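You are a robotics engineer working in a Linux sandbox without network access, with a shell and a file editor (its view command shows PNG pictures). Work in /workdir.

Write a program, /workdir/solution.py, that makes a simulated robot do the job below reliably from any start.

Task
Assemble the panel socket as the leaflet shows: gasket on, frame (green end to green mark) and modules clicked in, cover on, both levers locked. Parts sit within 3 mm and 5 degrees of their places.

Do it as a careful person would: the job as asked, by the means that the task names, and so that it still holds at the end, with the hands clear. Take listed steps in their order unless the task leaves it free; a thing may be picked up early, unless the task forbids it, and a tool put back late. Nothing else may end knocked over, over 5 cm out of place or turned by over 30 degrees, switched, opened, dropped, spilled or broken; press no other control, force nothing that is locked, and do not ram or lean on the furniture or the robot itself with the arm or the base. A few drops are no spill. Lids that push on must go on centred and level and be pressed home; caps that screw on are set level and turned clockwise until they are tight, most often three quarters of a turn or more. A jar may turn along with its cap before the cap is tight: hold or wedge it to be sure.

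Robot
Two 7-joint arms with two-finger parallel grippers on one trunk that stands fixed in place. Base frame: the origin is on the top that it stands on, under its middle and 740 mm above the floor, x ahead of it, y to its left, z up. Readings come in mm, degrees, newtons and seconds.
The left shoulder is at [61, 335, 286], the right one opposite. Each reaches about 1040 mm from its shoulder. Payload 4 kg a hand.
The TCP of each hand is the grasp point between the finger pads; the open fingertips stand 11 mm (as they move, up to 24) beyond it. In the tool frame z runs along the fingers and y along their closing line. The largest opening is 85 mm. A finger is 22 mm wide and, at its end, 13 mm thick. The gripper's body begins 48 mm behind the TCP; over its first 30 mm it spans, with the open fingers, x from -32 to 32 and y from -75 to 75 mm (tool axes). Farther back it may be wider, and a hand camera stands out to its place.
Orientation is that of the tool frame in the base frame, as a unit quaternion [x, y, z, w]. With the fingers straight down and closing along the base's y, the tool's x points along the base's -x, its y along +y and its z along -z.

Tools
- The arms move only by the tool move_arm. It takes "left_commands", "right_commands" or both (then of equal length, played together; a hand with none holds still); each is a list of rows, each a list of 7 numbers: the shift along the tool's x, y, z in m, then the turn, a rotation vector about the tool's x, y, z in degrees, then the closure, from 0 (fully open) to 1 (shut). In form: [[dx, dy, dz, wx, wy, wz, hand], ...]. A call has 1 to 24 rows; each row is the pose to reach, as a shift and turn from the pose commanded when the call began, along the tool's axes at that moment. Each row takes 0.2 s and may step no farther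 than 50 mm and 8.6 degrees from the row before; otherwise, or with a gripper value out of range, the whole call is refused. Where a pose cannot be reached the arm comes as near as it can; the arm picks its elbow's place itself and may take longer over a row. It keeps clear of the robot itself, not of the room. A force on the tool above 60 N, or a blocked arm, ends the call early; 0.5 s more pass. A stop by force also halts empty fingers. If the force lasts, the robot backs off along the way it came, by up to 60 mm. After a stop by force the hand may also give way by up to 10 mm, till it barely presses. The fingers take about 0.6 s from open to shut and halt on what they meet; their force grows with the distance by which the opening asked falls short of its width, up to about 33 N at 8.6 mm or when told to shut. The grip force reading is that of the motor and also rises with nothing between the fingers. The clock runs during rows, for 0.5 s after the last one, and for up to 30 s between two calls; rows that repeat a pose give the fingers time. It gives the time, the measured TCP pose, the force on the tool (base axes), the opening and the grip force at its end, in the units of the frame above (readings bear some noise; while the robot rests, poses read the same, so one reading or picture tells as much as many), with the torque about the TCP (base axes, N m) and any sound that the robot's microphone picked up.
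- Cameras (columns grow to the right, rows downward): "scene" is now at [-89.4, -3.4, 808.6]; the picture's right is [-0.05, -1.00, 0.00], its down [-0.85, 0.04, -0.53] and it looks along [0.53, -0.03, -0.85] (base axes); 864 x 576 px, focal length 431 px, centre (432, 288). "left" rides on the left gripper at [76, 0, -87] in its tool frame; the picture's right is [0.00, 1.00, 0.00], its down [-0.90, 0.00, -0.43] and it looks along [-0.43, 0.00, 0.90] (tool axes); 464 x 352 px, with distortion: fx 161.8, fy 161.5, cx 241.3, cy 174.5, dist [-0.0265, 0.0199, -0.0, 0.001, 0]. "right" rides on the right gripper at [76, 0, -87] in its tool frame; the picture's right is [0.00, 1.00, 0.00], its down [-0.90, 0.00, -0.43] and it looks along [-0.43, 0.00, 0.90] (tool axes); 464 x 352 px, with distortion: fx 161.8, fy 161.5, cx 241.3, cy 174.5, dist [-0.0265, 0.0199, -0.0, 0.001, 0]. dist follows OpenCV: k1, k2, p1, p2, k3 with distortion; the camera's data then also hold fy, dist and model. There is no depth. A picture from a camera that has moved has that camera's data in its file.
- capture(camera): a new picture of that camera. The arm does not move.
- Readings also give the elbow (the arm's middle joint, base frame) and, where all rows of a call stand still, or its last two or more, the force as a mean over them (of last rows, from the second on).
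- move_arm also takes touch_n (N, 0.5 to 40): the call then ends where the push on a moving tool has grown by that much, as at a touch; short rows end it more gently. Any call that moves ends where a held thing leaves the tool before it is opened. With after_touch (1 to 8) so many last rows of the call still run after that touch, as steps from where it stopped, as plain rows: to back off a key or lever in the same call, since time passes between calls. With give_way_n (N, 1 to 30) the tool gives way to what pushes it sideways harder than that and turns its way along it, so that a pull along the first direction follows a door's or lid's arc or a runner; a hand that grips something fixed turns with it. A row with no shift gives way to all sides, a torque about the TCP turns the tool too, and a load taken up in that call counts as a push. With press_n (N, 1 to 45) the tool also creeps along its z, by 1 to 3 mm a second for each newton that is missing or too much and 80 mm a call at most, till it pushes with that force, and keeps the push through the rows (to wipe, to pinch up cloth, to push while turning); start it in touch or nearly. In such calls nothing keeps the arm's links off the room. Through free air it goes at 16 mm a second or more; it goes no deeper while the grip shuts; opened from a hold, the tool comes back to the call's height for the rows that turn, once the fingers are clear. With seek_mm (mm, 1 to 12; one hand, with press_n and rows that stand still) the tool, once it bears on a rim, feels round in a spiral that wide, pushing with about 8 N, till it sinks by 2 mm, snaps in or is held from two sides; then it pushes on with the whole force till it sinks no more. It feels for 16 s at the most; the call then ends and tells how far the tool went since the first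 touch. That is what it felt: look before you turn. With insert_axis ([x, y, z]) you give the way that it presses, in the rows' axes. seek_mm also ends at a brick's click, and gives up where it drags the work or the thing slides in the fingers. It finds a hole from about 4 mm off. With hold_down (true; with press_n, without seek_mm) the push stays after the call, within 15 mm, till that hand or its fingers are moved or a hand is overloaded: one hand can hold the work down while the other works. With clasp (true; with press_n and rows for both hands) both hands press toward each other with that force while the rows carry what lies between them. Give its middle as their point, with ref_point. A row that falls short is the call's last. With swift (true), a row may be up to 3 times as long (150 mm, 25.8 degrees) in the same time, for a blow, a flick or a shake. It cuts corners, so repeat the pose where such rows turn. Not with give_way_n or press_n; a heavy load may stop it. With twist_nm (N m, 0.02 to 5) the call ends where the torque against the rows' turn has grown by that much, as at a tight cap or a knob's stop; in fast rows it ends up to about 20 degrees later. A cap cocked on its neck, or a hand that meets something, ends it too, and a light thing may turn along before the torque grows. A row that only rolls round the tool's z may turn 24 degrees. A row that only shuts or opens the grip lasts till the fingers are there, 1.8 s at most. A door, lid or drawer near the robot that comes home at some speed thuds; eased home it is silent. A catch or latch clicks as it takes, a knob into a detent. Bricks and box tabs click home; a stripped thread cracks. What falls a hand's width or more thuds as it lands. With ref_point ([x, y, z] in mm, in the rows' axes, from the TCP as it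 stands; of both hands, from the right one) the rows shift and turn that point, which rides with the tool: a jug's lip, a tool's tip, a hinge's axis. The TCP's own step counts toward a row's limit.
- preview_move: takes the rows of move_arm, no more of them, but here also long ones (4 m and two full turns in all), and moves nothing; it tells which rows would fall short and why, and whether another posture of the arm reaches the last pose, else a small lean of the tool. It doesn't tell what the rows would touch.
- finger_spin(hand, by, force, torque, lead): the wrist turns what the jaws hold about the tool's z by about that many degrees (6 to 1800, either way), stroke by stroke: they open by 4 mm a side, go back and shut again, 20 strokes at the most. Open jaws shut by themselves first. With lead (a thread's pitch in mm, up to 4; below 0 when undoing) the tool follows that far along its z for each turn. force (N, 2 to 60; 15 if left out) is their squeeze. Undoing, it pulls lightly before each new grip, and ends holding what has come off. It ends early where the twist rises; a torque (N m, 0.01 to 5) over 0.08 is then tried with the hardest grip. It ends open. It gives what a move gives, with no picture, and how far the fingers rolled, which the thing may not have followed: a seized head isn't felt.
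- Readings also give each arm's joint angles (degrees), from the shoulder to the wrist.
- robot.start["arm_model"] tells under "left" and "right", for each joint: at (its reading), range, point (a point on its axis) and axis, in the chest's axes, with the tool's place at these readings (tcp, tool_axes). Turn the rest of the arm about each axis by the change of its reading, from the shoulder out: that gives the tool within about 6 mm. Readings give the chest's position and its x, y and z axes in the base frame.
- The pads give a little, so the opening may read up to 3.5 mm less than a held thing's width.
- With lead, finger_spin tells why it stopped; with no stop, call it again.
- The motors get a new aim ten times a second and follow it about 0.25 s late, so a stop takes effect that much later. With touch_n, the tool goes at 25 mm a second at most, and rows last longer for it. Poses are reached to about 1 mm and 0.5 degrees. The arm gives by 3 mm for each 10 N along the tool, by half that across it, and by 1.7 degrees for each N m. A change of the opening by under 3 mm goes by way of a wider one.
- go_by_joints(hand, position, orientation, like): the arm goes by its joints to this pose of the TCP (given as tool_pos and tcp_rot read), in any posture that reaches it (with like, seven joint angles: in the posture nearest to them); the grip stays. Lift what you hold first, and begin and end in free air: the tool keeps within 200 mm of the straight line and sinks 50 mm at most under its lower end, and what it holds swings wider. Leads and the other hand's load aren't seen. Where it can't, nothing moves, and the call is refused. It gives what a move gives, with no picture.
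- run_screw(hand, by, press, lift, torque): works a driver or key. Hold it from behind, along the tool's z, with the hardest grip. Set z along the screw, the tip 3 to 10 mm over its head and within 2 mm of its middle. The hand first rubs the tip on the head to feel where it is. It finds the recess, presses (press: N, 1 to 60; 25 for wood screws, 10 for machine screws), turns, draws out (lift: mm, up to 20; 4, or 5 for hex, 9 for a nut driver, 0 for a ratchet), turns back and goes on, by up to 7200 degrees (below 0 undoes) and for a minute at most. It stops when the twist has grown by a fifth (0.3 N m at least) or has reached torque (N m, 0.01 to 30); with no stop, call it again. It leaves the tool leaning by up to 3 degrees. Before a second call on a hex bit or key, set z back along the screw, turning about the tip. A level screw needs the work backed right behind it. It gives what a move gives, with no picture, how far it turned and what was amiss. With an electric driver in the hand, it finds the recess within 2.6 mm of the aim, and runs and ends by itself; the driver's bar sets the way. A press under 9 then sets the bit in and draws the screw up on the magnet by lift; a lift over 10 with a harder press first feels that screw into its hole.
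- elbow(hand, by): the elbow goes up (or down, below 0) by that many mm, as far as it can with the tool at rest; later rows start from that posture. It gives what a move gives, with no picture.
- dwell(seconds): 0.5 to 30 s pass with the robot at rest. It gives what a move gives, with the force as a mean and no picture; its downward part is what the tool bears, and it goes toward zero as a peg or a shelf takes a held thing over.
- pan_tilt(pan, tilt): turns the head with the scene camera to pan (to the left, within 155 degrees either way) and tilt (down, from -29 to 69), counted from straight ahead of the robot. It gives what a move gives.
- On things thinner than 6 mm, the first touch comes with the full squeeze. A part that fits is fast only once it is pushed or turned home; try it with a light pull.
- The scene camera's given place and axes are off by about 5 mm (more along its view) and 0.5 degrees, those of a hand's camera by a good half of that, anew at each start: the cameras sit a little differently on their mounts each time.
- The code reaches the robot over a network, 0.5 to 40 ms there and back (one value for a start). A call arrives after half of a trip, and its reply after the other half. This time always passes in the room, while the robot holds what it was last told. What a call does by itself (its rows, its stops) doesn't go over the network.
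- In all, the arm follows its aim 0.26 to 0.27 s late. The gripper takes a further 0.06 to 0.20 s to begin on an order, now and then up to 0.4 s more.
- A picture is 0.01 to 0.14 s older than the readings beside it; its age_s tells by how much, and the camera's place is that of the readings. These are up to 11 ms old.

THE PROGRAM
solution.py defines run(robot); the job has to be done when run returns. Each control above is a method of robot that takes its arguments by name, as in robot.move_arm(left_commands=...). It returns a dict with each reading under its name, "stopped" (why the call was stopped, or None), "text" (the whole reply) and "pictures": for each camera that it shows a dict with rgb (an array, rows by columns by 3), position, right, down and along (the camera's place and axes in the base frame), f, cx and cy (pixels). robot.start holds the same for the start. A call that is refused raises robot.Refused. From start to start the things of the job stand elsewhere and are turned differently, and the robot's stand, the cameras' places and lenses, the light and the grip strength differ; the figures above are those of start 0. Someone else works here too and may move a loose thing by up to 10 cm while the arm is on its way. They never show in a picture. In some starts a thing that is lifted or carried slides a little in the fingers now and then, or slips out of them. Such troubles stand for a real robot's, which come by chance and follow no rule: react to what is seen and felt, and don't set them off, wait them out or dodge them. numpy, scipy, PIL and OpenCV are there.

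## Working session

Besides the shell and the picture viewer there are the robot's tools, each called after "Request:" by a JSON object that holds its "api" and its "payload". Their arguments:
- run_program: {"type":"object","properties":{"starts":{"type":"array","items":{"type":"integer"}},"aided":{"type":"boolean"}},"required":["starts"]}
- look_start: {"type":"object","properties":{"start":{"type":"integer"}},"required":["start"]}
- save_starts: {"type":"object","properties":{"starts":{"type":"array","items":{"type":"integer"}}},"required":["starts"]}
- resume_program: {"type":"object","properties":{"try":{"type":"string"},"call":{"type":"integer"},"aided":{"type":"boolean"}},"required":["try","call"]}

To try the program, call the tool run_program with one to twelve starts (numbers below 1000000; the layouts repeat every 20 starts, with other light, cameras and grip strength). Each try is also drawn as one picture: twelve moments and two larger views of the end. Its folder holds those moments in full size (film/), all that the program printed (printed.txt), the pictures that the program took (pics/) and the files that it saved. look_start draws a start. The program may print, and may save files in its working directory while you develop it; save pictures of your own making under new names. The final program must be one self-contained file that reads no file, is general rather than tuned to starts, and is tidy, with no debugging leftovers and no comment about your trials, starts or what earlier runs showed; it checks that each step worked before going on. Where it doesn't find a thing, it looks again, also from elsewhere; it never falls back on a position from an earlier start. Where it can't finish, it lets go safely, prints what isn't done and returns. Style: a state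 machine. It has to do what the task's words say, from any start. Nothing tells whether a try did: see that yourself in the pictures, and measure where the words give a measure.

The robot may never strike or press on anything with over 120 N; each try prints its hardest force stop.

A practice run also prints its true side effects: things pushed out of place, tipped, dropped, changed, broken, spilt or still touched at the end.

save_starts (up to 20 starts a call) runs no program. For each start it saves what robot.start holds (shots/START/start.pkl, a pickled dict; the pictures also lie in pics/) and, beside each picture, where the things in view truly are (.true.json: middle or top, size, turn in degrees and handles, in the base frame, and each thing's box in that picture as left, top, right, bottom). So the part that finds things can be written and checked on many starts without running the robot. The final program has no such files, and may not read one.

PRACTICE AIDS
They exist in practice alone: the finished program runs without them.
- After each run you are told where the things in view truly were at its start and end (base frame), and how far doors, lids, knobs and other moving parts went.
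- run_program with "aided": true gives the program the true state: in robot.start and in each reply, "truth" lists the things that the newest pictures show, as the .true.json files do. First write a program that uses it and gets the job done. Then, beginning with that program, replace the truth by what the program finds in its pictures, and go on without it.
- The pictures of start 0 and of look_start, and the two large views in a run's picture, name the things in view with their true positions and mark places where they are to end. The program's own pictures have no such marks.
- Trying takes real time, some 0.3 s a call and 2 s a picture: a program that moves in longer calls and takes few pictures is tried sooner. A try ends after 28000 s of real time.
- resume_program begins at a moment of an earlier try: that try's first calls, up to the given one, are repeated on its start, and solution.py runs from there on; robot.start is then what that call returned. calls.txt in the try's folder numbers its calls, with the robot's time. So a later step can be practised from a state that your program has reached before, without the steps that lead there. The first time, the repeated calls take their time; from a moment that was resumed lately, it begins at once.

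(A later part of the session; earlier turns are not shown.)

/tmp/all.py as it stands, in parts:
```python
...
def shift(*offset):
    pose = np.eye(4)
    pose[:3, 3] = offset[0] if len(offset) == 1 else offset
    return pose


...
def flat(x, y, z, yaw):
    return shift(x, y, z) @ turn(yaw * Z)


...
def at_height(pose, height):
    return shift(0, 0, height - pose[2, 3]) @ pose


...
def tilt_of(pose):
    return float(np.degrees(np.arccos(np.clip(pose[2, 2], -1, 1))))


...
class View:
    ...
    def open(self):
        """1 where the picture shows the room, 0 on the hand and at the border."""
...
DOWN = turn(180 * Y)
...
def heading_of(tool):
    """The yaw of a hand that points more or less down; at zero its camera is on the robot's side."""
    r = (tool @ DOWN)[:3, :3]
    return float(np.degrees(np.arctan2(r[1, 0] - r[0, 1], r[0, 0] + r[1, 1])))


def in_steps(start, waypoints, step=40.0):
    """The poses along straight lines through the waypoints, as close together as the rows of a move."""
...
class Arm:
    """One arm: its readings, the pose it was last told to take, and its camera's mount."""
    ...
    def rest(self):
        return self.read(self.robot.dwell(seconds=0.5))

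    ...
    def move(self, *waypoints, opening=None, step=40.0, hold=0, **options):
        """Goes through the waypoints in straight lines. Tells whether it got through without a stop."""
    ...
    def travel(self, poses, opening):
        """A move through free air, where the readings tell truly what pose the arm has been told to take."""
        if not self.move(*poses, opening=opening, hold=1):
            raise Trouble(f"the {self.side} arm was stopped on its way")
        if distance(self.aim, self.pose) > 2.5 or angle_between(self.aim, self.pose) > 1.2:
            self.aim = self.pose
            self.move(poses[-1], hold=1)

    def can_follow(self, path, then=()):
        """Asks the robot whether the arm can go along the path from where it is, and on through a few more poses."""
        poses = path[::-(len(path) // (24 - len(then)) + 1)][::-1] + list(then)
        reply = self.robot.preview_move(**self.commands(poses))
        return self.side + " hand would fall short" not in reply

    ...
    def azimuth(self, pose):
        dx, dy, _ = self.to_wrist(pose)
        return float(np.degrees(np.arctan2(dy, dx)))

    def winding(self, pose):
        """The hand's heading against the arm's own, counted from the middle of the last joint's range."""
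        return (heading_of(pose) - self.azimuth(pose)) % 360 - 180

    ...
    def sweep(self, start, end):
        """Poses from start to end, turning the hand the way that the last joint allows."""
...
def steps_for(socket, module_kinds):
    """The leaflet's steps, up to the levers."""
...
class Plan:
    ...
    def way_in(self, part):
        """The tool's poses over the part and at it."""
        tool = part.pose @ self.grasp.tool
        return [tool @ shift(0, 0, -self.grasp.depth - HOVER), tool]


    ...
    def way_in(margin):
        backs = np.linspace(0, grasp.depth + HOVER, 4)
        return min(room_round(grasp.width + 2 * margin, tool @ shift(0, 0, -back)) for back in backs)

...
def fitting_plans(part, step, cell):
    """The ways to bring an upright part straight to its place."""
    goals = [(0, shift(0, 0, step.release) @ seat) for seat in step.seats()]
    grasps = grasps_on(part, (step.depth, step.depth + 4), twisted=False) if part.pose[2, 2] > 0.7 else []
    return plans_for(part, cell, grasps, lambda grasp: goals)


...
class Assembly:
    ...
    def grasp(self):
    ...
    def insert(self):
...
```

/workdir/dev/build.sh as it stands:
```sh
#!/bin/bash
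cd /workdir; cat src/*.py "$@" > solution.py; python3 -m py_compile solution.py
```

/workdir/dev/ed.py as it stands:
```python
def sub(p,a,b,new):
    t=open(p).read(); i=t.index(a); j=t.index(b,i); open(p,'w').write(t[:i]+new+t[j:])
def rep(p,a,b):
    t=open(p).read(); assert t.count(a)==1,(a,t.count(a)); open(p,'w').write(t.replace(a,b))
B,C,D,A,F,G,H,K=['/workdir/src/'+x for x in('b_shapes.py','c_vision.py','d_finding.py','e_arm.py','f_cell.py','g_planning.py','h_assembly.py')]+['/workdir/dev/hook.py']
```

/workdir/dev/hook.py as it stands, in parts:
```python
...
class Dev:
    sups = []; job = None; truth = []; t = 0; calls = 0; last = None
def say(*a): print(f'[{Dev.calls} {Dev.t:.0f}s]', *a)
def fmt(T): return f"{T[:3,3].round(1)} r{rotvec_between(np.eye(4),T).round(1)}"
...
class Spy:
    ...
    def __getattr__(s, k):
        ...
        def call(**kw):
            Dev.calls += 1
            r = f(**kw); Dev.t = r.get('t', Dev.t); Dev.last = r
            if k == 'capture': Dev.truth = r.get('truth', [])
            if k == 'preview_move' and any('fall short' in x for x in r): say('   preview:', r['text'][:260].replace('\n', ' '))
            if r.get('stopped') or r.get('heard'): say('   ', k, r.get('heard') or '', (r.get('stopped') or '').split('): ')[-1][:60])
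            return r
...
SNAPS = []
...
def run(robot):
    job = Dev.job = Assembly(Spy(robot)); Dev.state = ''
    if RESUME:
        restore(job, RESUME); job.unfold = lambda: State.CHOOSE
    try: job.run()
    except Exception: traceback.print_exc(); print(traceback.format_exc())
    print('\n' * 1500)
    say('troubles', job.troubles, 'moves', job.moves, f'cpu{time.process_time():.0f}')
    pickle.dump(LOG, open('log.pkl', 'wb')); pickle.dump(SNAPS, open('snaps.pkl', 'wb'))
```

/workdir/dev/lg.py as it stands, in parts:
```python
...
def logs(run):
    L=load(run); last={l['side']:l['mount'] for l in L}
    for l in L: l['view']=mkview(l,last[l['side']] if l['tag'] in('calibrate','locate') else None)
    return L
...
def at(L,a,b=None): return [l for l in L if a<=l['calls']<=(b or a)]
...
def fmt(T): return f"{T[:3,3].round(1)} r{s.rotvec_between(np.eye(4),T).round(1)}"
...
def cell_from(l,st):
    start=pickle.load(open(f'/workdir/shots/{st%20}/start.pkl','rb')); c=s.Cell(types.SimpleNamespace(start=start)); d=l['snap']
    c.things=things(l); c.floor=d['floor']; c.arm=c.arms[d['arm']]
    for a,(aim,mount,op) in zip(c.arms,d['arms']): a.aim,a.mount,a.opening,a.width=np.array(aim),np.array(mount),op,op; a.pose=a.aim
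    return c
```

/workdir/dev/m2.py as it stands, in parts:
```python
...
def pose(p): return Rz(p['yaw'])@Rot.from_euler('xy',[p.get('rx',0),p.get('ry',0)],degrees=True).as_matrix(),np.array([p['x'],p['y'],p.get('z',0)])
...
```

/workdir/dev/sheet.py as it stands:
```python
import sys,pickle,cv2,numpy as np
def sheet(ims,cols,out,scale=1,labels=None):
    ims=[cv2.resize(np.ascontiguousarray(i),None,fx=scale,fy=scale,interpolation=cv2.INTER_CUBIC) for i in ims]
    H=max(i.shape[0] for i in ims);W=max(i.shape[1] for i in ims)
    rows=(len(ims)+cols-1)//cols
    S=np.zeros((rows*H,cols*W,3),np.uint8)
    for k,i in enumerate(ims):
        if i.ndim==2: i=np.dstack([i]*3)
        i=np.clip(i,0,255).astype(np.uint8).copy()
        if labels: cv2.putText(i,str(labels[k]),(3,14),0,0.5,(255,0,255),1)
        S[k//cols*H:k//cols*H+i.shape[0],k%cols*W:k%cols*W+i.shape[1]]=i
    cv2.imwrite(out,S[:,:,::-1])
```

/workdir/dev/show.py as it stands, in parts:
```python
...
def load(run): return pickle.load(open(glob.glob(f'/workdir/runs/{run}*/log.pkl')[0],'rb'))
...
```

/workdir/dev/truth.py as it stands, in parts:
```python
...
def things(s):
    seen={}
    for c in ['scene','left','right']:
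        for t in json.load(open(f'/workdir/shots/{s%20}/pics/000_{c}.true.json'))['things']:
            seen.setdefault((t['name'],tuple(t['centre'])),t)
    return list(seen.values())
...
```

```bash
cd /workdir; cat dev/t3.py; cat dev/t2.py | head -80; python3 dev/truth.py; ls runs/021_start14 runs/021_start14/* | head -40
```

```text
import sys,time; sys.path.insert(0,'dev')
from show import *
np.set_printoptions(suppress=True,precision=1,linewidth=200)
KN={'gasket':s.GASKET_KIND,'socket cover':s.COVER_KIND,'module frame':s.FRAME_KIND,'module stand':s.STAND_KIND,'ribbed parts board':s.BOARD_KIND}
def kind_of(n): return KN.get(n) or {k.colour:k for k in s.MODULE_KINDS}.get(n.split()[0] if n.endswith('module') else '')
def err(th,T):
    c=[t for t in T if kind_of(t['name']) is th.kind]
    if not c: return 'n/a'
    t=min(c,key=lambda t:np.linalg.norm(th.middle-t['centre']))
    d=th.middle-t['centre']
    if np.linalg.norm(d)>25: return f'FALSE{th.middle.round(0)}'
    tl=s.tilt_of(th.pose); tl=min(tl,180-tl)
    return f"d{np.linalg.norm(d[:2]):.1f},z{d[2]:.0f},y{(s.yaw_of(th.pose)-t['yaw']+90)%180-90:.0f},t{tl-t['tilt']:.0f}"
def leaflet(T):
    lf=[t for t in T if t['name']=='leaflet'][0]
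    return s.flat(*lf['centre'][:2],0,lf['yaw'])@s.shift(0,-95,4.3)@s.turn(60*s.X)
RB=s.Body(np.array([s.box(100,100,(0,100)),s.box((-130,110),70,(100,170)),s.box((-150,30),90,(100,700)),s.box((10,110),(280,380),(0,340)),s.box((10,110),(-280,-380),(0,340))]),np.eye(4))
if __name__=='__main__':
  names=sys.argv[1].split(',')
  for st in (list(map(int,sys.argv[2].split(','))) if len(sys.argv)>2 else dataset()):
    L,S,T=loadset(st)
    V=[l['view'] for l in L if l['tag']=='survey']
    O=[RB,s.Body(s.SOCKET.solids,S),s.Body(s.LEAFLET.solids,leaflet(T))]
    for k in [*list(KN.values())[::-1],*s.MODULE_KINDS]:
        t0=time.time(); F=s.find(k,V,O,s.apply(S,[0,60,0]),480,8 if k.colour=='white' else 4)
        O+=[f.body for f in F[:2 if k.colour=='white' else 1] if f.rating>.3]
        if any(n in k.name for n in names): print(st,k.name,f'{time.time()-t0:.1f}s',' | '.join(f'{f.rating:.2f} {err(f,T)}' for f in F[:3 if k.colour=='white' else 2]))
import sys; sys.path.insert(0,'dev')
from show import *
np.set_printoptions(suppress=True,precision=2)
ims=[]
for st in (0,14,10,2):
    L,S,T=loadset(st)
    lf=[t for t in T if t['name']=='leaflet'][0]
    B=s.flat(*lf['centre'][:2],0,lf['yaw'])
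    V=[l['view'] for l in L if l['tag'] in('survey','near')]
    f=s.fit_shape(s.LEAFLET,B@s.shift(0,-96.5,0)@s.LEAFLET_LEAN,V,reaches=(8,6,4,3,2,2))
    D=s.inverse(B)@f.pose
    print(st,D[:3,3],s.rotvec_between(np.eye(4),D),f.support,f.shown)
    if st in (14,):
        bd=[t for t in T if 'board' in t['name']][0]; P=s.flat(*bd['centre'][:2],0,bd['yaw'])
        ims.append(overlay(L[0]['view'],[(s.LEAFLET,f.pose)],(380,220,700,500),2))
        v=max(V,key=lambda v:len(v.edges_of(s.LEAFLET,f.pose,[])[0])); ims.append(overlay(v,[(s.LEAFLET,f.pose)],(60,60,380,340),2))
        g=np.stack(np.meshgrid(np.arange(-90,90,.5),np.arange(-140,140,.5)),-1)
        for z in (4,14):
            G=s.apply(P,np.dstack([g,np.full(g.shape[:2],z)]))
            v=[l['view'] for l in L if l['tag']=='near' and l['about']['name']=='gasket'][0]
            im=s.sample(v.rgb,v.project(G)); im[::20,::20]=0; im[280,:]=255; im[:,180]=255; ims.append(im)
sheet([np.hstack(ims[:2]),np.hstack(ims[2:])],1,'dev/v.png',1)
0 (460, -36, 45) gask(290,-62) cove(243,59,t9) fram(84,151) ora(-87,112) whi(-199,-80) blu(-100,201) whi(96,33) pur(-107,-79) yel(-340,88) leaf(30,363,y3) stan(-235,30,y0)
1 (530, 36, 45) gask(254,-1) cove(253,169) fram(255,84) ora(-151,204) whi(71,81) blu(-262,174) whi(1,178) pur(-252,245) yel(153,-78) leaf(87,363,y6) stan(-235,30,y0) boar(253,84,y0)
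2 (460, 36, 135) gask(283,-2) cove(330,155,t9) fram(190,-107) ora(-158,-112) whi(-9,93) blu(-162,127) whi(45,78) pur(-76,-93) yel(-281,-106) leaf(-84,349,y8) boar(271,82,y8) stan(-235,30,y0)
3 (460, 36, 135) gask(234,-65) cove(380,89,t5) fram(-42,99,t8) ora(-128,109) whi(-101,-49,t90) blu(-61,-103) whi(-15,-96) pur(-153,163) yel(-238,150) leaf(-36,320,y9) stan(-235,30,y0) boar(257,17,y-16)
4 (389, 36, 135) gask(237,10) cove(315,136,t6) fram(199,-117) ora(-11,-74) whi(-62,82) blu(-44,140) whi(-253,-101) pur(-116,70) yel(-311,129) leaf(-126,295,y-7) stan(-235,30,y0) boar(232,96,y4)
5 (530, -36, 135) gask(257,-35) cove(320,64,t9) fram(69,164) ora(-127,36) whi(-130,-13) blu(-124,118) whi(-229,166) pur(-83,-109) yel(-150,221) leaf(-59,355,y-2) boar(258,49,y-1) stan(-235,30,y0)
6 (460, 36, 135) gask(204,-15) cove(154,155,t9) fram(13,140) ora(-361,24) whi(-164,-76) blu(47,-84) whi(-330,128) pur(-37,-108) yel(-94,89) leaf(-77,346,y0) stan(-235,30,y0) boar(211,69,y-6)
7 (530, -36, 135) gask(211,-59) cove(66,103,t19) fram(245,4) ora(-382,43) whi(-8,-78) blu(-165,25) whi(-45,117) pur(10,221) yel(-180,151) leaf(-1,364,y-2) boar(231,23,y-14) stan(-196,33,y-6)
8 (530, -36, 135) gask(162,-72) cove(231,122,t17) fram(100,39,t16) ora(-359,-23) whi(-32,74) blu(-54,121) whi(-37,-95) pur(22,167) yel(-132,-59) leaf(45,347,y1) boar(189,8,y-18) stan(-235,30,y0)
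9 (460, 36, 135) gask(230,14) cove(302,188,t8) fram(-57,-84) ora(-288,146) whi(-93,1) blu(-150,156) whi(107,81) pur(13,190) yel(-49,117) stan(-235,30,y0) leaf(-36,363,y-4) boar(230,99,y0)
10 (460, -36, 45) gask(301,-55) cove(133,45) fram(361,66,t4) ora(-28,134) whi(-122,115) blu(-185,252) whi(66,-110) pur(-147,-25,t14) yel(-349,-31) leaf(111,313,y11) stan(-231,44,y0) boar(268,24,y22)
11 (460, 36, 135) gask(288,-23) cove(80,141) fram(97,-91,t14) ora(-60,143) whi(-113,-64) blu(-122,113) whi(-209,-79) pur(-124,64) yel(-285,208) leaf(-117,364,y-2) boar(274,61,y10) stan(-235,30,y0)
12 (530, 36, 45) gask(190,-78) cove(292,137,t6) fram(200,6) ora(-235,149) whi(63,154) blu(-279,-89) whi(-298,125) pur(-129,33) yel(24,83) leaf(52,351,y5) stan(-235,30,y0) boar(199,6,y-6)
13 (530, -36, 135) gask(269,-67) cove(41,88,t19) fram(338,49,t19) ora(-110,119) whi(143,8) blu(-74,-105) whi(-362,62) pur(-119,43) yel(-291,161) leaf(-46,318,y8) boar(281,17,y-8)
14 (530, -36, 135) gask(240,-21) cove(279,119,t12) fram(58,80,t28) ora(60,184) whi(-85,134) blu(-135,151) whi(-67,79) pur(-103,-0) yel(-121,54) leaf(98,343,y-5) boar(234,64,y4) stan(-235,30,y0)
15 (530, -36, 135) gask(279,-1) cove(204,156,t11) fram(346,140,t6) ora(-303,-85) whi(91,86) blu(-163,42,t90) whi(-129,98) pur(-119,-15) yel(-82,122) leaf(46,361,y-3) stan(-254,61,y-19) boar(267,83,y8)
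16 (530, -36, 135) gask(225,-13) cove(37,72,t16) fram(285,66,t11) ora(-74,194) whi(-98,70) blu(-349,23) whi(85,-107) pur(-25,193) yel(-177,-69) leaf(-37,356,y0) stan(-235,30,y0) boar(228,71,y-2)
17 (530, -36, 135) gask(284,-39) cove(104,106) fram(334,40,t12) ora(-258,238) whi(-85,-95) blu(-347,61) whi(-8,-88) pur(-184,179) yel(-14,145) boar(281,46,y2) leaf(74,362,y-1) stan(-235,30,y0)
18 (460, 36, 135) gask(254,3) cove(85,144) fram(260,147,t15) ora(-8,147) whi(-375,-40) blu(-47,186) whi(-80,78) pur(-121,40) yel(-107,-25) leaf(-30,359,y-3) stan(-235,30,y0) boar(245,88,y6)
19 (460, 176, 45) gask(216,-19) cove(291,138) fram(262,53) ora(-84,136) whi(-349,22) blu(-100,10) whi(-76,189) pur(-153,-65) yel(105,-42) leaf(120,364,y-13) stan(-235,30,y0) boar(261,54,y-31) bloc(567,412) bin(571,460)
runs/021_start14/calls.txt
runs/021_start14/film.png
runs/021_start14/log.pkl
runs/021_start14/printed.txt
runs/021_start14/snaps.pkl
runs/021_start14/solution.py

runs/021_start14:
calls.txt
film
film.png
log.pkl
pics
printed.txt
snaps.pkl
solution.py

runs/021_start14/film:
00_0s.png
01_23s.png
02_51s.png
03_85s.png
04_138s.png
05_172s.png
06_216s.png
07_271s.png
08_337s.png
09_455s.png
10_595s.png
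11_720s.png

runs/021_start14/pics:
000_left.json
000_left.png
000_right.json
000_right.png
000_scene.json
000_scene.png
009_scene.json
009_scene.png
```

```bash
cd /workdir; cat dev/show.py; python3 - <<'E'
import sys; sys.path.insert(0,'dev')
import truth as TR
for t in TR.things(19):
    if t['name'].split()[-1][:3] in('blo','bin','lea'): print(t)
E
cat runs/021_start14/printed.txt | grep -v '^$' | cut -c1-260 | head -150
```

```text
import sys; sys.path.insert(0,'/workdir'); sys.path.insert(0,'/workdir/dev')
import pickle, glob, numpy as np, cv2, types
from sheet import sheet
src=''.join(open(f).read() for f in sorted(glob.glob('/workdir/src/*.py')))
s=types.ModuleType('s'); sys.modules['s']=s; exec(compile(src,'all','exec'),s.__dict__)
open('/tmp/all.py','w').write(src)
class FA:
    pass
ARMS={}
def mkview(l,mount=None,arm=None):
    pic=dict(rgb=l['rgb'],f=l['f'][0],fy=l['f'][1],cx=l['c'][0],cy=l['c'][1],dist=l['lens'])
    if l['side']:
        a=arm or FA(); a.pose=l['tool']; a.width=l['width']; a.side=l['side']
        if arm is None: a.mount=l['mount'] if mount is None else mount
        return s.View(pic,a)
    P=l['placed']; pic.update(position=P[:3,3],right=P[:3,0],down=P[:3,1],along=P[:3,2]); return s.View(pic)
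def load(run): return pickle.load(open(glob.glob(f'/workdir/runs/{run}*/log.pkl')[0],'rb'))
def overlay(v,items,crop=None,S=3,hand=False):
    x0,y0,x1,y1=crop or (0,0,v.rgb.shape[1],v.rgb.shape[0])
    im=cv2.resize(v.rgb[y0:y1,x0:x1].astype(np.uint8),None,fx=S,fy=S,interpolation=cv2.INTER_CUBIC)
    tr=lambda q:(int(round((q[0]+.5-x0)*S-.5)),int(round((q[1]+.5-y0)*S-.5)))
    for shape,T in items:
        for q in v.edges_of(shape,T,[])[2]: cv2.circle(im,tr(q),1 if S>2 else 0,(255,0,255),-1)
    if hand:
        for b in v.hand.solids:
            c=s.apply(v.tool,s.surface_points(b,2)); 
            h=cv2.convexHull(np.array([tr(q) for q in np.clip(v.project(c),-500,1000)],np.int32)); cv2.polylines(im,[h],True,(0,255,0),1)
    return im
import truth as TR
def dataset():
    out={}
    for f in sorted(glob.glob('/workdir/runs/01[567]_start*/log.pkl')):
        st=int(f.split('start')[1].split('/')[0]); out[st]=f
    return out
def loadset(st):
    L=pickle.load(open(dataset()[st],'rb'))
    for l in L:
        if l['side']: l['mount']=[m for m in L if m['side']==l['side']][-1]['mount'] if [m for m in L if m['side']==l['side']][-1]['tag']!='cal' else l['mount']
        l['view']=mkview(l)
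    x,y,a=TR.socket(st)
    return L,s.flat(round(x/35.355)*35.355,round(y/35.355)*35.355,0,a),TR.things(st)
{'name': 'leaflet', 'centre': [287.0, 519.0, 133.0], 'size': [420.0, 193.0, 265.0], 'yaw': 32.0, 'tilt': 0, 'foot_top_z': [0.0, 265.0], 'box': [261, 179, 348, 360]}
{'name': 'terminal block', 'centre': [569.0, 869.0, 13.0], 'size': [46.0, 24.0, 19.0], 'yaw': 40.0, 'tilt': 0, 'foot_top_z': [4.0, 23.0]}
{'name': 'bench bin', 'centre': [538.0, 905.0, 43.0], 'size': [150.0, 220.0, 85.0], 'yaw': 45.0, 'tilt': 0, 'foot_top_z': [0.0, 85.0], 'box': [247, 161, 272, 185]}
[15 29s]     fit locate 0.80 [ 0. -0.  0.] r[-0.  0.  0.]
[15 29s] located [530.2 -35.2   0. ] r[ -0.    0.  135.2] [0.45, 0.37]
[33 53s]     fit calibrate 0.86 [0.1 0.  0. ] r[ 0.   0.  -0.2]
[33 53s]     fit calibrate 0.66 [-0.1  0.   0. ] r[-0.  -0.  -0.2]
[53 80s]     fit calibrate 0.86 [-0.1 -0.1 -0. ] r[ 0.  0. -0.]
[53 80s]     fit calibrate 0.69 [0.1 0.1 0. ] r[-0. -0. -0.]
[53 80s] socket [530.3 -35.1   0. ] r[ -0.    0.  134.9] ['[-0.9 -0.6 -0.4] r[-0.1  0.1  0.4]', '[-1.4  1.7  9.6] r[-0.1 -0.2 -0. ]'] gfowbwpyc
[80 108s] survey soc0.45[0 0] lea0.37[206 385] boa0.48[233  64] sta0.85[-236   30] fra0.67[59 79] cov0.81[279 119] gas0.77[239 -21] ora0.68[ 60 184] yel0.78[-121   53] blu0.52[-135  151] pur0.45[-103    0] whi0.78[-85 133] whi0.77[-67  79]
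[80 108s] CHOOSE gasket cpu78
[90 146s]   look gasket 0.87 [239. -21.  17.] tilt0 err[ 0.5  0.1 -0.5] tilt0 2
[93 154s]   plan right INSERT cost0.9 g0.6 p0.0 w52.0 open68.0 d7.0 lean0 slide[0. 0. 0.]
[95 155s]     fit grasp 0.84 [ 0.2  0.  -0. ] r[-0. -0.  0.]
[101 163s]     in hand [-0.1 -0.2  0.2] r[ 0.  -0.9 -0.1] w52.0 sup0.83/0.83 err[-0.3  0.4 -0. ] tilt0
[106 168s]     in hand [-0. -0.  0.] r[ 0. -0. -0.] w52.0 sup0.84/0.84 err[-0.5  0.2 -0.1] tilt0
[112 176s]     down to 3.1 [ 0.1 -0.2 -0.1] [0.3 0.3]
[123 186s]     fit check 0.83 [-0.1  0.2 -0.9] r[ 0.6  0.3 -0.4]
[123 186s]    check -> CHOOSE err[ 0.3 -0.1 -0.5] tilt0
[123 186s] CHOOSE frame cpu84
[131 194s]   look frame 0.70 [59. 80. 17.] tilt28 err[-0.5  1.3 -0.6] tilt28 2
[134 205s]   plan right INSERT cost0.2 g0.0 p0.0 w36.6 open52.6 d12.0 lean28 slide[0. 0. 0.]
[136 206s]     fit grasp 0.80 [-0.1  0.2 -0.1] r[ 0.  -0.  -0.1]
[142 215s]     in hand [ 0.1 -0.2  0.1] r[ 0.  -0.1  0.1] w36.6 sup0.77/0.77 err[ 0.3  1.4 -0.2] tilt29
[143 215s]    preview: right hand would fall short: row 15, 16, 17 (row 15: joint 7 at its end (1 is at the shoulder); short by 2.0 mm and 57.0 degrees; another posture of the arm reaches the last pose)
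insert: there is no way on with the frame
[144 217s]    recover -> SET_DOWN 
[148 223s]     in hand [ 0.  -0.1 -0.1] r[-0.   0.2  0.2] w36.6 sup0.74/0.74 err[ 0.4  0.7 -0.1] tilt1
[150 227s]     move_arm  the force on the tool changed by as much as was asked; the c
[152 230s]    set_down -> LOOK 
[161 237s]   look frame 0.66 [-275.  225.   11.] tilt0 err[0.6 1.1 0. ] tilt0 2
[162 237s]    preview: right hand would fall short: row 11, 12, 13 (row 11: joint 6, 7 at its end (1 is at the shoulder); short by 14.0 mm and 55.0 degrees; another posture of the arm reaches the last pose)
[163 237s]    preview: right hand would fall short: row 11, 12, 13 (row 11: joint 6, 7 at its end (1 is at the shoulder); short by 15.0 mm and 55.0 degrees; another posture of the arm reaches the last pose)
[164 237s]    preview: right hand would fall short: row 13, 14, 15 (row 13: joint 7 at its end (1 is at the shoulder); short by 14.0 mm and 56.0 degrees; another posture of the arm reaches the last pose)
[165 237s]    preview: right hand would fall short: row 11, 12, 13 (row 11: joint 6, 7 at its end (1 is at the shoulder); short by 16.0 mm and 55.0 degrees; another posture of the arm reaches the last pose)
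[166 237s]    preview: right hand would fall short: row 11, 12, 13 (row 11: joint 6, 7 at its end (1 is at the shoulder); short by 15.0 mm and 55.0 degrees; another posture of the arm reaches the last pose)
[167 237s]    preview: right hand would fall short: row 11, 12, 13 (row 11: joint 6, 7 at its end (1 is at the shoulder); short by 14.0 mm and 54.0 degrees; another posture of the arm reaches the last pose)
[170 252s]   plan right SET_DOWN cost1.0 g0.0 p0.0 w36.6 open52.6 d10.0 lean0 slide[0. 0. 0.]
[172 253s]     fit grasp 0.76 [ 0.4 -0.1  0. ] r[-0.   0.   0.1]
[178 262s]     in hand [ 0.2 -0.3  0.2] r[-0. -0. -0.] w36.4 sup0.81/0.81 err[ 1.2  1.3 -0.4] tilt0
[183 266s]     in hand [0.1 0.1 0.2] r[-0.  -0.2 -0. ] w36.4 sup0.79/0.79 err[-0.3  0.8  0.1] tilt0
[185 271s]     move_arm  the force on the tool changed by as much as was asked; the c
[187 274s]    set_down -> LOOK 
[195 280s]   look frame 0.74 [-275.  225.   11.] tilt0 err[-0.3  0.8  0. ] tilt0 2
[196 280s]    preview: right hand would fall short: row 11, 12 (row 11: joint 7 at its end (1 is at the shoulder); short by 3.0 mm and 33.0 degrees; another posture of the arm reaches the last pose)
[197 280s]    preview: right hand would fall short: row 11, 12 (row 11: joint 7 at its end (1 is at the shoulder); short by 3.0 mm and 33.0 degrees; another posture of the arm reaches the last pose)
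[198 280s]    preview: right hand would fall short: row 12, 13 (row 12: joint 6, 7 at its end (1 is at the shoulder); short by 4.0 mm and 34.0 degrees; another posture of the arm reaches the last pose)
[199 280s]    preview: right hand would fall short: row 12, 13 (row 12: joint 7 at its end (1 is at the shoulder); short by 4.0 mm and 34.0 degrees; another posture of the arm reaches the last pose)
[200 280s]    preview: right hand would fall short: row 11, 12 (row 11: joint 7 at its end (1 is at the shoulder); short by 2.0 mm and 32.0 degrees; another posture of the arm reaches the last pose)
[201 280s]    preview: right hand would fall short: row 11, 12 (row 11: joint 7 at its end (1 is at the shoulder); short by 2.0 mm and 32.0 degrees; another posture of the arm reaches the last pose)
[204 294s]   plan right SET_DOWN cost0.9 g0.0 p0.0 w36.6 open52.6 d20.5 lean0 slide[0. 0. 0.]
[206 295s]     fit grasp 0.82 [0.2 0.4 0. ] r[-0.   0.   0.1]
grasp: the fingers met something beside the part
[209 302s]    recover -> CHOOSE 
[209 302s] CHOOSE frame cpu121
[217 309s]   look frame 0.76 [-275.  225.   11.] tilt0 err[-0.2  0.8  0. ] tilt0 2
[218 309s]    preview: right hand would fall short: row 11, 12 (row 11: joint 7 at its end (1 is at the shoulder); short by 3.0 mm and 33.0 degrees; another posture of the arm reaches the last pose)
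[219 309s]    preview: right hand would fall short: row 11, 12 (row 11: joint 7 at its end (1 is at the shoulder); short by 4.0 mm and 33.0 degrees; another posture of the arm reaches the last pose)
[220 309s]    preview: right hand would fall short: row 12, 13 (row 12: joint 7 at its end (1 is at the shoulder); short by 3.0 mm and 35.0 degrees; another posture of the arm reaches the last pose)
[221 309s]    preview: right hand would fall short: row 12, 13 (row 12: joint 6, 7 at its end (1 is at the shoulder); short by 4.0 mm and 35.0 degrees; another posture of the arm reaches the last pose)
[222 309s]    preview: right hand would fall short: row 11, 12 (row 11: joint 7 at its end (1 is at the shoulder); short by 2.0 mm and 32.0 degrees; another posture of the arm reaches the last pose)
[223 309s]    preview: right hand would fall short: row 11, 12 (row 11: joint 7 at its end (1 is at the shoulder); short by 2.0 mm and 32.0 degrees; another posture of the arm reaches the last pose)
[225 321s]   plan right SET_DOWN cost0.9 g0.0 p0.0 w36.6 open52.6 d20.5 lean0 slide[0. 0. 0.]
[227 322s]     fit grasp 0.83 [0.2 0.3 0. ] r[0.  0.  0.2]
[234 333s]     in hand [ 0.2 -0.2  0.3] r[-0.1 -0.4 -0.2] w36.7 sup0.75/0.75 err[-0.5  0.6 -0.7] tilt0
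[238 336s]     in hand [-0.1  0.1  0.1] r[ 0.  -0.2  0. ] w36.7 sup0.72/0.72 err[ 0.   0.8 -0.1] tilt1
[240 340s]     move_arm  the force on the tool changed by as much as was asked; the c
[242 343s]    set_down -> LOOK 
[250 349s]   look frame 0.75 [-275.  224.   11.] tilt0 err[-0.4  1.2  0. ] tilt0 2
[251 349s]    preview: right hand would fall short: row 11, 12 (row 11: joint 7 at its end (1 is at the shoulder); short by 3.0 mm and 34.0 degrees; another posture of the arm reaches the last pose)
[252 349s]    preview: right hand would fall short: row 11, 12 (row 11: joint 7 at its end (1 is at the shoulder); short by 3.0 mm and 33.0 degrees; another posture of the arm reaches the last pose)
[253 349s]    preview: right hand would fall short: row 12, 13 (row 12: joint 6, 7 at its end (1 is at the shoulder); short by 4.0 mm and 35.0 degrees; another posture of the arm reaches the last pose)
[254 349s]    preview: right hand would fall short: row 12, 13 (row 12: joint 7 at its end (1 is at the shoulder); short by 3.0 mm and 35.0 degrees; another posture of the arm reaches the last pose)
[255 349s]    preview: right hand would fall short: row 11, 12 (row 11: joint 6, 7 at its end (1 is at the shoulder); short by 2.0 mm and 32.0 degrees; another posture of the arm reaches the last pose)
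[256 349s]    preview: right hand would fall short: row 11, 12 (row 11: joint 7 at its end (1 is at the shoulder); short by 2.0 mm and 32.0 degrees; another posture of the arm reaches the last pose)
[259 363s]   plan right SET_DOWN cost0.9 g0.0 p0.0 w36.6 open52.6 d10.0 lean0 slide[0. 0. 0.]
[261 364s]     fit grasp 0.83 [0.3 0.6 0. ] r[-0.   0.   0.1]
grasp: the fingers met something beside the part
[264 370s]    recover -> CHOOSE 
[264 370s] CHOOSE frame cpu145
[273 377s]   look frame 0.74 [-275.  224.   11.] tilt0 err[-0.2  1.2  0. ] tilt0 2
[274 377s]    preview: right hand would fall short: row 11, 12 (row 11: joint 6, 7 at its end (1 is at the shoulder); short by 3.0 mm and 33.0 degrees; another posture of the arm reaches the last pose)
[275 377s]    preview: right hand would fall short: row 11, 12 (row 11: joint 6, 7 at its end (1 is at the shoulder); short by 4.0 mm and 33.0 degrees; another posture of the arm reaches the last pose)
[276 377s]    preview: right hand would fall short: row 12, 13 (row 12: joint 6, 7 at its end (1 is at the shoulder); short by 4.0 mm and 34.0 degrees; another posture of the arm reaches the last pose)
[277 377s]    preview: right hand would fall short: row 12, 13 (row 12: joint 6, 7 at its end (1 is at the shoulder); short by 4.0 mm and 34.0 degrees; another posture of the arm reaches the last pose)
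[278 377s]    preview: right hand would fall short: row 11, 12 (row 11: joint 7 at its end (1 is at the shoulder); short by 2.0 mm and 32.0 degrees; another posture of the arm reaches the last pose)
[279 377s]    preview: right hand would fall short: row 11, 12 (row 11: joint 7 at its end (1 is at the shoulder); short by 2.0 mm and 32.0 degrees; another posture of the arm reaches the last pose)
[281 390s]   plan right SET_DOWN cost0.9 g0.0 p0.0 w36.6 open52.6 d20.5 lean0 slide[0. 0. 0.]
[283 392s]     fit grasp 0.81 [ 0.4 -0.1  0. ] r[-0.   0.   0.1]
[289 401s]     in hand [ 0.  -0.1  0.4] r[-0.1 -0.6 -0.1] w36.4 sup0.77/0.77 err[-0.2  1.5 -0. ] tilt0
[291 403s]     move_arm  the held thing left the tool; the commanded pose is now the 
set_down: the right arm was stopped on its way
[294 407s]    recover -> CHOOSE 
[294 407s] CHOOSE frame cpu157
look: the frame is no longer where it was
[309 432s]    recover -> CHOOSE 
[309 432s] CHOOSE frame cpu169
search: the frame isn't found
[349 507s]    recover -> CHOOSE 
[349 507s] CHOOSE frame cpu206
search: the frame isn't found
[397 596s]    recover -> CHOOSE 
[397 596s] CHOOSE frame cpu248
[430 649s]     move_arm  the force on the tool passed its limit at 82 N (the readings
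search: the right arm was stopped on its way
[432 651s]    recover -> CHOOSE 
[432 651s] CHOOSE frame cpu264
search: the frame isn't found
[462 712s]    recover -> CHOOSE 
[462 712s] CHOOSE frame cpu303
Not done: frame, orange module, white module, blue module, white module, purple module, yellow module, cover, lever at the green end, lever at the plain end
[465 720s] troubles 9 moves 5 cpu303
```

View /workdir/runs/021_start14/pics/009_scene.png

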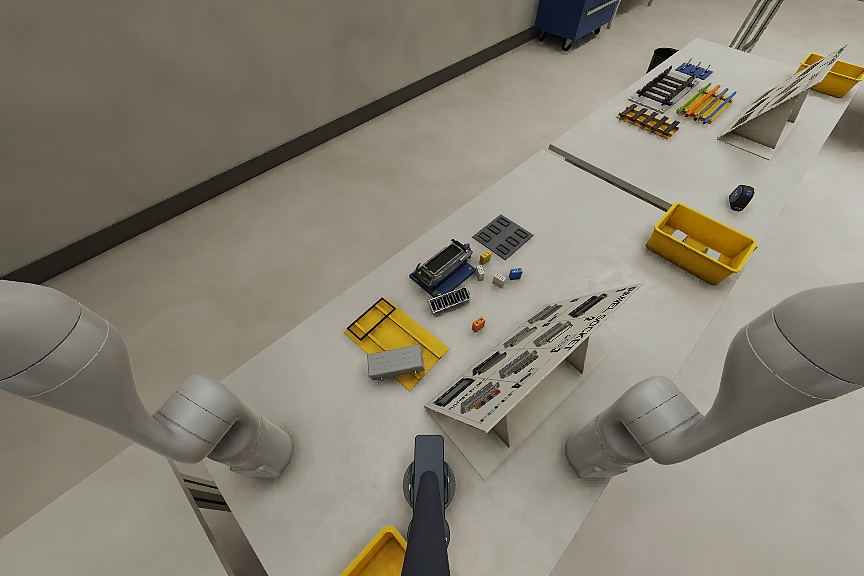

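```bash
cd /workdir; sed -n 130,146p runs/021_start14/calls.txt | cut -c1-400; python3 - <<'E'
import pickle
s=pickle.load(open('/workdir/shots/14/start.pkl','rb'))
import pprint; pprint.pprint(s['arm_model'],width=200)
print([k for k in s])
print(s['text'][:1500])
E
```

```text
130 193.8 s dwell
131 193.9 s capture
132 200.7 s preview_move
133 204.1 s move_arm
134 205.1 s move_arm
135 206.1 s dwell
136 206.1 s capture
137 208.7 s move_arm
138 209.6 s move_arm
139 210.8 s move_arm
140 213.8 s move_arm
141 214.8 s dwell
142 214.8 s capture
143 215.5 s preview_move
144 216.6 s dwell
145 218.8 s preview_move
146 222.2 s move_arm
{'left': {'at': [-1.99, 21.78, -43.53, 81.97, 14.95, 82.14, 138.48],
          'axis': [[0.0, 0.0, -1.0], [-0.0348, 0.9994, 0.0], [0.3709, 0.0129, 0.9286], [0.6139, 0.7468, -0.2556], [0.7418, -0.6566, -0.1367], [0.6628, 0.7488, -0.0001], [0.0, -0.0001, -1.0]],
          'point': [[60.0, 330.0, -128.3], [59.8, 335.4, 0.0], [137.6, 344.5, 195.4], [211.7, 342.4, 392.4], [362.4, 200.8, 365.5], [440.9, 131.1, 351.0], [440.8, 131.0, 183.6]],
          'range': [[-175.0, 175.0], [-126.0, 126.0], [-175.0, 175.0], [2.0, 145.0], [-175.0, 175.0], [-117.0, 117.0], [-175.0, 175.0]],
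          'slides': [False, False, False, False, False, False, False],
          'tcp': [440.8, 131.0, 41.5],
          'tool_axes': [[-1.0, -0.0001, 0.0], [-0.0001, 1.0, -0.0001], [0.0, -0.0001, -1.0]]},
 'right': {'at': [118.68, -31.07, 73.71, 102.59, 29.73, 87.4, 130.99],
           'axis': [[0.0, 0.0, 1.0], [-0.8773, -0.4799, 0.0], [-0.2477, 0.4527, -0.8566], [-0.6407, 0.5866, 0.4953], [-0.6553, -0.754, 0.0454], [-0.7548, 0.656, -0.0001], [-0.0001, 0.0, 1.0]],
           'point': [[60.0, -330.0, -128.3], [64.7, -327.4, 0.0], [122.4, -419.6, 180.2], [170.4, -511.1, 363.6], [302.9, -350.2, 357.3], [372.2, -270.2, 352.5], [372.1, -270.1, 185.0]],
           'range': [[-175.0, 175.0], [-126.0, 126.0], [-175.0, 175.0], [2.0, 145.0], [-175.0, 175.0], [-117.0, 117.0], [-175.0, 175.0]],
           'slides': [False, False, False, False, False, False, False],
           'tcp': [372.1, -270.1, 43.0],
           'tool_axes': [[-1.0, 0.0001, -0.0001], [0.0001, 1.0, 0.0], [0.0001, 0.0, -1.0]]}}
['stopped', 'text', 't', 'left_tool_pos', 'left_tcp_rot', 'left_force', 'left_wrist_torque', 'left_width', 'left_finger_force', 'left_joint angles', 'left_elbow', 'right_tool_pos', 'right_tcp_rot', 'right_force', 'right_wrist_torque', 'right_width', 'right_finger_force', 'right_joint angles', 'right_elbow', 'chest position', 'chest axes', 'head pan, tilt', 'pictures', 'arm_model']
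t: 0.0
left_tool_pos: [440.9, 131.1, 327.3]
left_tcp_rot: [0.0, 1.0, 0.0, 0.0]
left_force: [0.9, 0.6, 0.1]
left_wrist_torque: [-0.02, 0.02, 0.01]
left_width: 85.2
left_finger_force: 0.2
left_joint angles: [-2.0, 21.8, -43.5, 82.0, 14.9, 82.1, 138.5]
left_elbow: [211.2, 343.0, 675.5]
right_tool_pos: [372.0, -270.2, 328.8]
right_tcp_rot: [0.0, 1.0, 0.0, 0.0]
right_force: [0.1, 0.8, 0.3]
right_wrist_torque: [-0.02, 0.0, -0.03]
right_width: 85.2
right_finger_force: 0.1
right_joint angles: [118.7, -31.1, 73.7, 102.6, 29.7, 87.4, 131.0]
right_elbow: [169.0, -513.1, 649.0]
chest position: [0.1, 0.0, 286.0]
chest axes: [[1.0, 0.0, 0.0], [0.0, 1.0, 0.0], [0.0, 0.0, 1.0]]
head pan, tilt: [1.7, 59.9]
```

```bash
cd /workdir; python3 - <<'E'
import sys; sys.path.insert(0,'dev')
from ed import *
rep(K,"def say(*a): print(f'[{Dev.calls} {Dev.t:.0f}s]', *a)","OUT = open('dev.txt', 'w')\n_print = print\ndef say(*a): _print(f'[{Dev.calls} {Dev.t:.0f}s]', *a, file=OUT, flush=True)\ndef print(*a): say('>>>', *a); _print(*a)\nJOINTS = []")
rep(K,"    print('\\n' * 1500)\n    say('troubles'","    print('troubles'")
rep(K,"            if k == 'capture': Dev.truth","            if 'left_joint angles' in r: JOINTS.append((Dev.calls, k, *[[r[a + x] for x in ('_tool_pos', '_tcp_rot', '_joint angles', '_elbow')] for a in ('left', 'right')]))\n            if k == 'capture': Dev.truth")
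rep(K,"pickle.dump(SNAPS, open('snaps.pkl', 'wb'))","pickle.dump(SNAPS, open('snaps.pkl', 'wb')); pickle.dump(JOINTS, open('joints.pkl', 'wb'))")
E
cat > dev/j1.py <<'E'

def run(robot):
    arm = Arm(robot, 'right')
    def show(tag):
        r = arm.rest()
        _print(tag, arm.pose[:3,3], r['right_joint angles'], r['right_elbow'], 'head', round(heading_of(arm.pose)), 'az', round(arm.azimuth(arm.pose)), 'wind', round(arm.winding(arm.pose)), 'tilt', round(180-tilt_of(arm.pose)))
    show('start')
    arm.aim = arm.pose
    arm.move(at_height(arm.aim, 250))
    show('up')
    for h in (180, 225, 135, 90, 270, -45):
        for p in ((565, -388), (530, -35)):
            path = arm.sweep(arm.aim, flat(*p, 250, h) @ DOWN)
            ok = arm.can_follow(path)
            if ok: arm.travel(in_steps(arm.aim, path), 85)
            show(f'{h} {p} {ok}')
E
bash dev/build.sh dev/hook.py dev/j1.py
```

```text
(no output)
```

Request:
{"api": "resume_program", "payload": {"try": "021_start14", "call": 160, "aided": true}}

```text
start 14: the program crashed; ended at 241 s after 2 calls; force stops 0; side effects: none; picture: runs/022_start14/film.png
truly, at the start (base frame, mm): gasket middle [376.0, 149.0, 17.0], turned 139.0 degrees; socket cover middle [249.0, 78.0, 33.0], turned -82.0 degrees; module frame middle [433.0, -51.0, 18.0], turned -66.0 degrees; orange power module middle [358.0, -123.0, 17.0], turned -144.0 degrees; white signal module middle [496.0, -190.0, 17.0], turned 140.0 degrees; blue air module middle [519.0, -238.0, 17.0], turned -172.0 degrees; white signal module middle [522.0, -139.0, 17.0], turned 104.0 degrees; purple data module middle [603.0, -108.0, 17.0], turned -80.0 degrees; yellow brake module middle [578.0, -159.0, 17.0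], turned -143.0 degrees; leaflet middle [219.0, -209.0, 133.0], turned 130.0 degrees; right locking lever middle [478.0, 16.0, 52.0], turned to 45.0 degrees (shut 0.0, open 45.0); ribbed parts board middle [320.0, 85.0, 7.0], turned 139.0 degrees; left locking lever middle [582.0, -87.0, 52.0], turned to 45.0 degrees (shut 0.0, open 45.0); module stand middle [675.0, -223.0, 6.0], turned 135.0 degrees
truly, at the end (base frame, mm): gasket middle [530.0, -35.0, 65.0], turned 135.0 degrees; socket cover middle [249.0, 78.0, 33.0], turned -82.0 degrees; module frame middle [563.0, -390.0, 11.0], turned -111.0 degrees; orange power module middle [358.0, -123.0, 17.0], turned -144.0 degrees; white signal module middle [496.0, -190.0, 17.0], turned 140.0 degrees; blue air module middle [519.0, -238.0, 17.0], turned -172.0 degrees; white signal module middle [522.0, -139.0, 17.0], turned 104.0 degrees; purple data module middle [603.0, -108.0, 17.0], turned -80.0 degrees; yellow brake module middle [578.0, -159.0, 17.0], turned -143.0 degrees; module stand middle [675.0, -223.0, 6.0], turned 135.0 degrees; left locking lever middle [582.0, -87.0, 52.0], turned to 45.0 degrees (shut 0.0, open 45.0); leaflet middle [219.0, -209.0, 133.0], turned 130.0 degrees; right locking lever middle [478.0, 16.0, 52.0], turned to 45.0 degrees (shut 0.0, open 45.0)
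truly, parts that move: right locking lever turns from 0 (shut) to 45 (open) degrees: 45 at the start, 45 to 45 on the way, 45 at the end; left locking lever turns from 0 (shut) to 45 (open) degrees: 45 at the start, 45 to 45 on the way, 45 at the end
start [ 521.9 -341.9   95.7] [-7.3, 35.6, -8.4, 100.4, 7.0, 44.5, -94.5] [301.5, -368.9, 629.6] head 90 az -1 wind -88 tilt 0
Traceback (most recent call last):
  File "solution.py", line 1884, in run
    arm.move(at_height(arm.aim, 250))
    ~~~~~~~~^^^^^^^^^^^^^^^^^^^^^^^^^
  File "solution.py", line 1820, in g
    if after: after(self, r, x, *a, **k)
              ~~~~~^^^^^^^^^^^^^^^^^^^^^
  File "solution.py", line 1849, in moved
    if Dev.state == 'lock' and k.get('touch_n') == 35: say('    arc', self.width, self.force)
       ^^^^^^^^^
AttributeError: type object 'Dev' has no attribute 'state'
```

```bash
cd /workdir; python3 - <<'E'
import sys; sys.path.insert(0,'dev')
from ed import *
rep(K,"calls = 0; last = None","calls = 0; last = None; state = ''")
E
bash dev/build.sh dev/hook.py dev/j1.py
cat > dev/u9.py <<'E'
from lg import *
L=logs('021_start14'); l=at(L,160,161)[-1]; c=cell_from(l,14)
part=[t for t in c.things if t.kind is s.FRAME_KIND][0]
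K={k.colour[0]:k for k in s.MODULE_KINDS}
step=s.steps_for(c.things[0].pose,[K[x] for x in 'owbwpy'])[1]
print(fmt(part.pose))
for p in s.fitting_plans(part,step,c)[:8]:
    over,tool=p.way_in(part); goal=p.goal@p.grasp.tool
    across=p.arm.sweep(s.shift(0,0,80)@tool,s.shift(0,0,50)@goal)
    print(p.arm.side,f'{p.cost:.1f}',[ (round(p.arm.winding(x)),round(s.heading_of(x))) for x in [p.arm.aim,tool,*across[::len(across)//5+1],goal]], len(across))
E
python3 dev/u9.py
```

```text
[ 564.2 -389.1    0.2] r[  -0.2    0.1 -111.6]
right 0.1 [(-89, 90), (-105, 68), (-105, 68), (-60, 122), (-15, 176), (30, -130), (76, -76), (103, -45)] 33
right 0.1 [(-89, 90), (-105, 68), (-105, 68), (-60, 122), (-15, 176), (30, -130), (76, -76), (103, -45)] 33
right 0.5 [(-89, 90), (-96, 68), (-96, 68), (-52, 122), (-13, 176), (26, -130), (68, -76), (94, -45)] 33
right 0.5 [(-89, 90), (-103, 68), (-103, 68), (-59, 122), (-15, 176), (30, -130), (75, -76), (101, -45)] 33
right 0.5 [(-89, 90), (-103, 68), (-103, 68), (-59, 122), (-15, 176), (30, -130), (75, -76), (101, -45)] 33
right 0.6 [(-89, 90), (-107, 68), (-107, 68), (-61, 122), (-15, 176), (31, -130), (78, -76), (105, -45)] 33
```

Request:
{"api": "resume_program", "payload": {"try": "021_start14", "call": 160, "aided": true}}

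```text
start 14: the program ran to its end; ended at 286 s after 41 calls; force stops 0; side effects: none; picture: runs/023_start14/film.png
truly, at the start (base frame, mm): gasket middle [376.0, 149.0, 17.0], turned 139.0 degrees; socket cover middle [249.0, 78.0, 33.0], turned -82.0 degrees; module frame middle [433.0, -51.0, 18.0], turned -66.0 degrees; orange power module middle [358.0, -123.0, 17.0], turned -144.0 degrees; white signal module middle [496.0, -190.0, 17.0], turned 140.0 degrees; blue air module middle [519.0, -238.0, 17.0], turned -172.0 degrees; white signal module middle [522.0, -139.0, 17.0], turned 104.0 degrees; purple data module middle [603.0, -108.0, 17.0], turned -80.0 degrees; yellow brake module middle [578.0, -159.0, 17.0], turned -143.0 degrees; leaflet middle [219.0, -209.0, 133.0], turned 130.0 degrees; right locking lever middle [478.0, 16.0, 52.0], turned to 45.0 degrees (shut 0.0, open 45.0); ribbed parts board middle [320.0, 85.0, 7.0], turned 139.0 degrees; left locking lever middle [582.0, -87.0, 52.0], turned to 45.0 degrees (shut 0.0, open 45.0); module stand middle [675.0, -223.0, 6.0], turned 135.0 degrees
truly, at the end (base frame, mm): gasket middle [530.0, -35.0, 65.0], turned 135.0 degrees; socket cover middle [249.0, 78.0, 33.0], turned -82.0 degrees; module frame middle [563.0, -390.0, 11.0], turned -111.0 degrees; orange power module middle [358.0, -123.0, 17.0], turned -144.0 degrees; white signal module middle [496.0, -190.0, 17.0], turned 140.0 degrees; blue air module middle [519.0, -238.0, 17.0], turned -172.0 degrees; white signal module middle [522.0, -139.0, 17.0], turned 104.0 degrees; purple data module middle [603.0, -108.0, 17.0], turned -80.0 degrees; yellow brake module middle [578.0, -159.0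, 17.0], turned -143.0 degrees; left locking lever middle [582.0, -87.0, 52.0], turned to 45.0 degrees (shut 0.0, open 45.0); right locking lever middle [478.0, 16.0, 52.0], turned to 45.0 degrees (shut 0.0, open 45.0); module stand middle [675.0, -223.0, 6.0], turned 135.0 degrees; ribbed parts board middle [320.0, 85.0, 7.0], turned 139.0 degrees; leaflet middle [219.0, -209.0, 133.0], turned 130.0 degrees
truly, parts that move: right locking lever turns from 0 (shut) to 45 (open) degrees: 45 at the start, 45 to 45 on the way, 45 at the end; left locking lever turns from 0 (shut) to 45 (open) degrees: 45 at the start, 45 to 45 on the way, 45 at the end
start [ 521.9 -341.9   95.7] [-7.3, 35.6, -8.4, 100.4, 7.0, 44.5, -94.5] [301.5, -368.9, 629.6] head 90 az -1 wind -88 tilt 0
up [ 518.1 -339.7  250.8] [-8.2, 23.5, -10.0, 87.8, 4.2, 69.0, -92.5] [223.6, -357.8, 669.6] head 90 az -1 wind -89 tilt 0
180 (565, -388) True [ 564.4 -387.9  250.4] [-23.4, 32.6, -29.0, 76.7, 15.9, 74.7, -5.9] [263.0, -423.9, 644.3] head -180 az -6 wind 7 tilt 0
180 (530, -35) True [531.6 -36.2 248.6] [17.5, 39.5, -29.3, 65.1, 18.5, 79.8, -44.3] [314.3, -256.9, 611.8] head -180 az 32 wind -32 tilt 0
225 (565, -388) True [ 564.9 -387.8  250.8] [-29.7, 35.5, -41.3, 76.4, 23.2, 76.5, 33.1] [267.1, -458.1, 629.2] head -135 az -7 wind 51 tilt 0
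225 (530, -35) True [530.2 -36.  251.4] [13.2, 41.3, -39.2, 65.1, 25.0, 81.5, -3.5] [325.5, -274.6, 604.7] head -135 az 32 wind 13 tilt 0
135 (565, -388) True [ 565.6 -386.9  248.9] [-17.0, 31.1, -17.7, 76.9, 9.4, 73.5, -46.0] [265.7, -397.9, 645.5] head 135 az -6 wind -39 tilt 0
135 (530, -35) True [529.2 -34.4 249.9] [22.4, 37.6, -19.3, 65.7, 12.0, 78.6, -85.5] [297.3, -238.7, 619.5] head 135 az 32 wind -77 tilt 0
90 (565, -388) True [ 564.5 -388.3  250.3] [-10.9, 29.8, -6.8, 77.4, 3.5, 72.9, -86.3] [262.7, -374.6, 649.3] head 90 az -7 wind -84 tilt 0
90 (530, -35) True [530.3 -36.5 250.8] [26.6, 36.5, -10.2, 66.0, 6.1, 77.9, -125.9] [284.2, -224.3, 625.1] head 90 az 32 wind -122 tilt 0
270 (565, -388) False [530.3 -36.5 250.9] [26.6, 36.4, -10.2, 66.0, 6.1, 77.9, -125.9] [284.2, -224.3, 625.1] head 90 az 32 wind -122 tilt 0
270 (530, -35) False [530.3 -36.5 250.8] [26.6, 36.4, -10.2, 66.0, 6.1, 77.9, -125.9] [284.2, -224.3, 625.1] head 90 az 32 wind -122 tilt 0
-45 (565, -388) False [530.3 -36.5 250.8] [26.6, 36.4, -10.2, 66.0, 6.1, 77.9, -125.9] [284.2, -224.3, 625.1] head 90 az 32 wind -122 tilt 0
-45 (530, -35) False [530.3 -36.5 250.8] [26.6, 36.4, -10.2, 66.0, 6.1, 77.9, -125.9] [284.2, -224.3, 625.1] head 90 az 32 wind -122 tilt 0
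```

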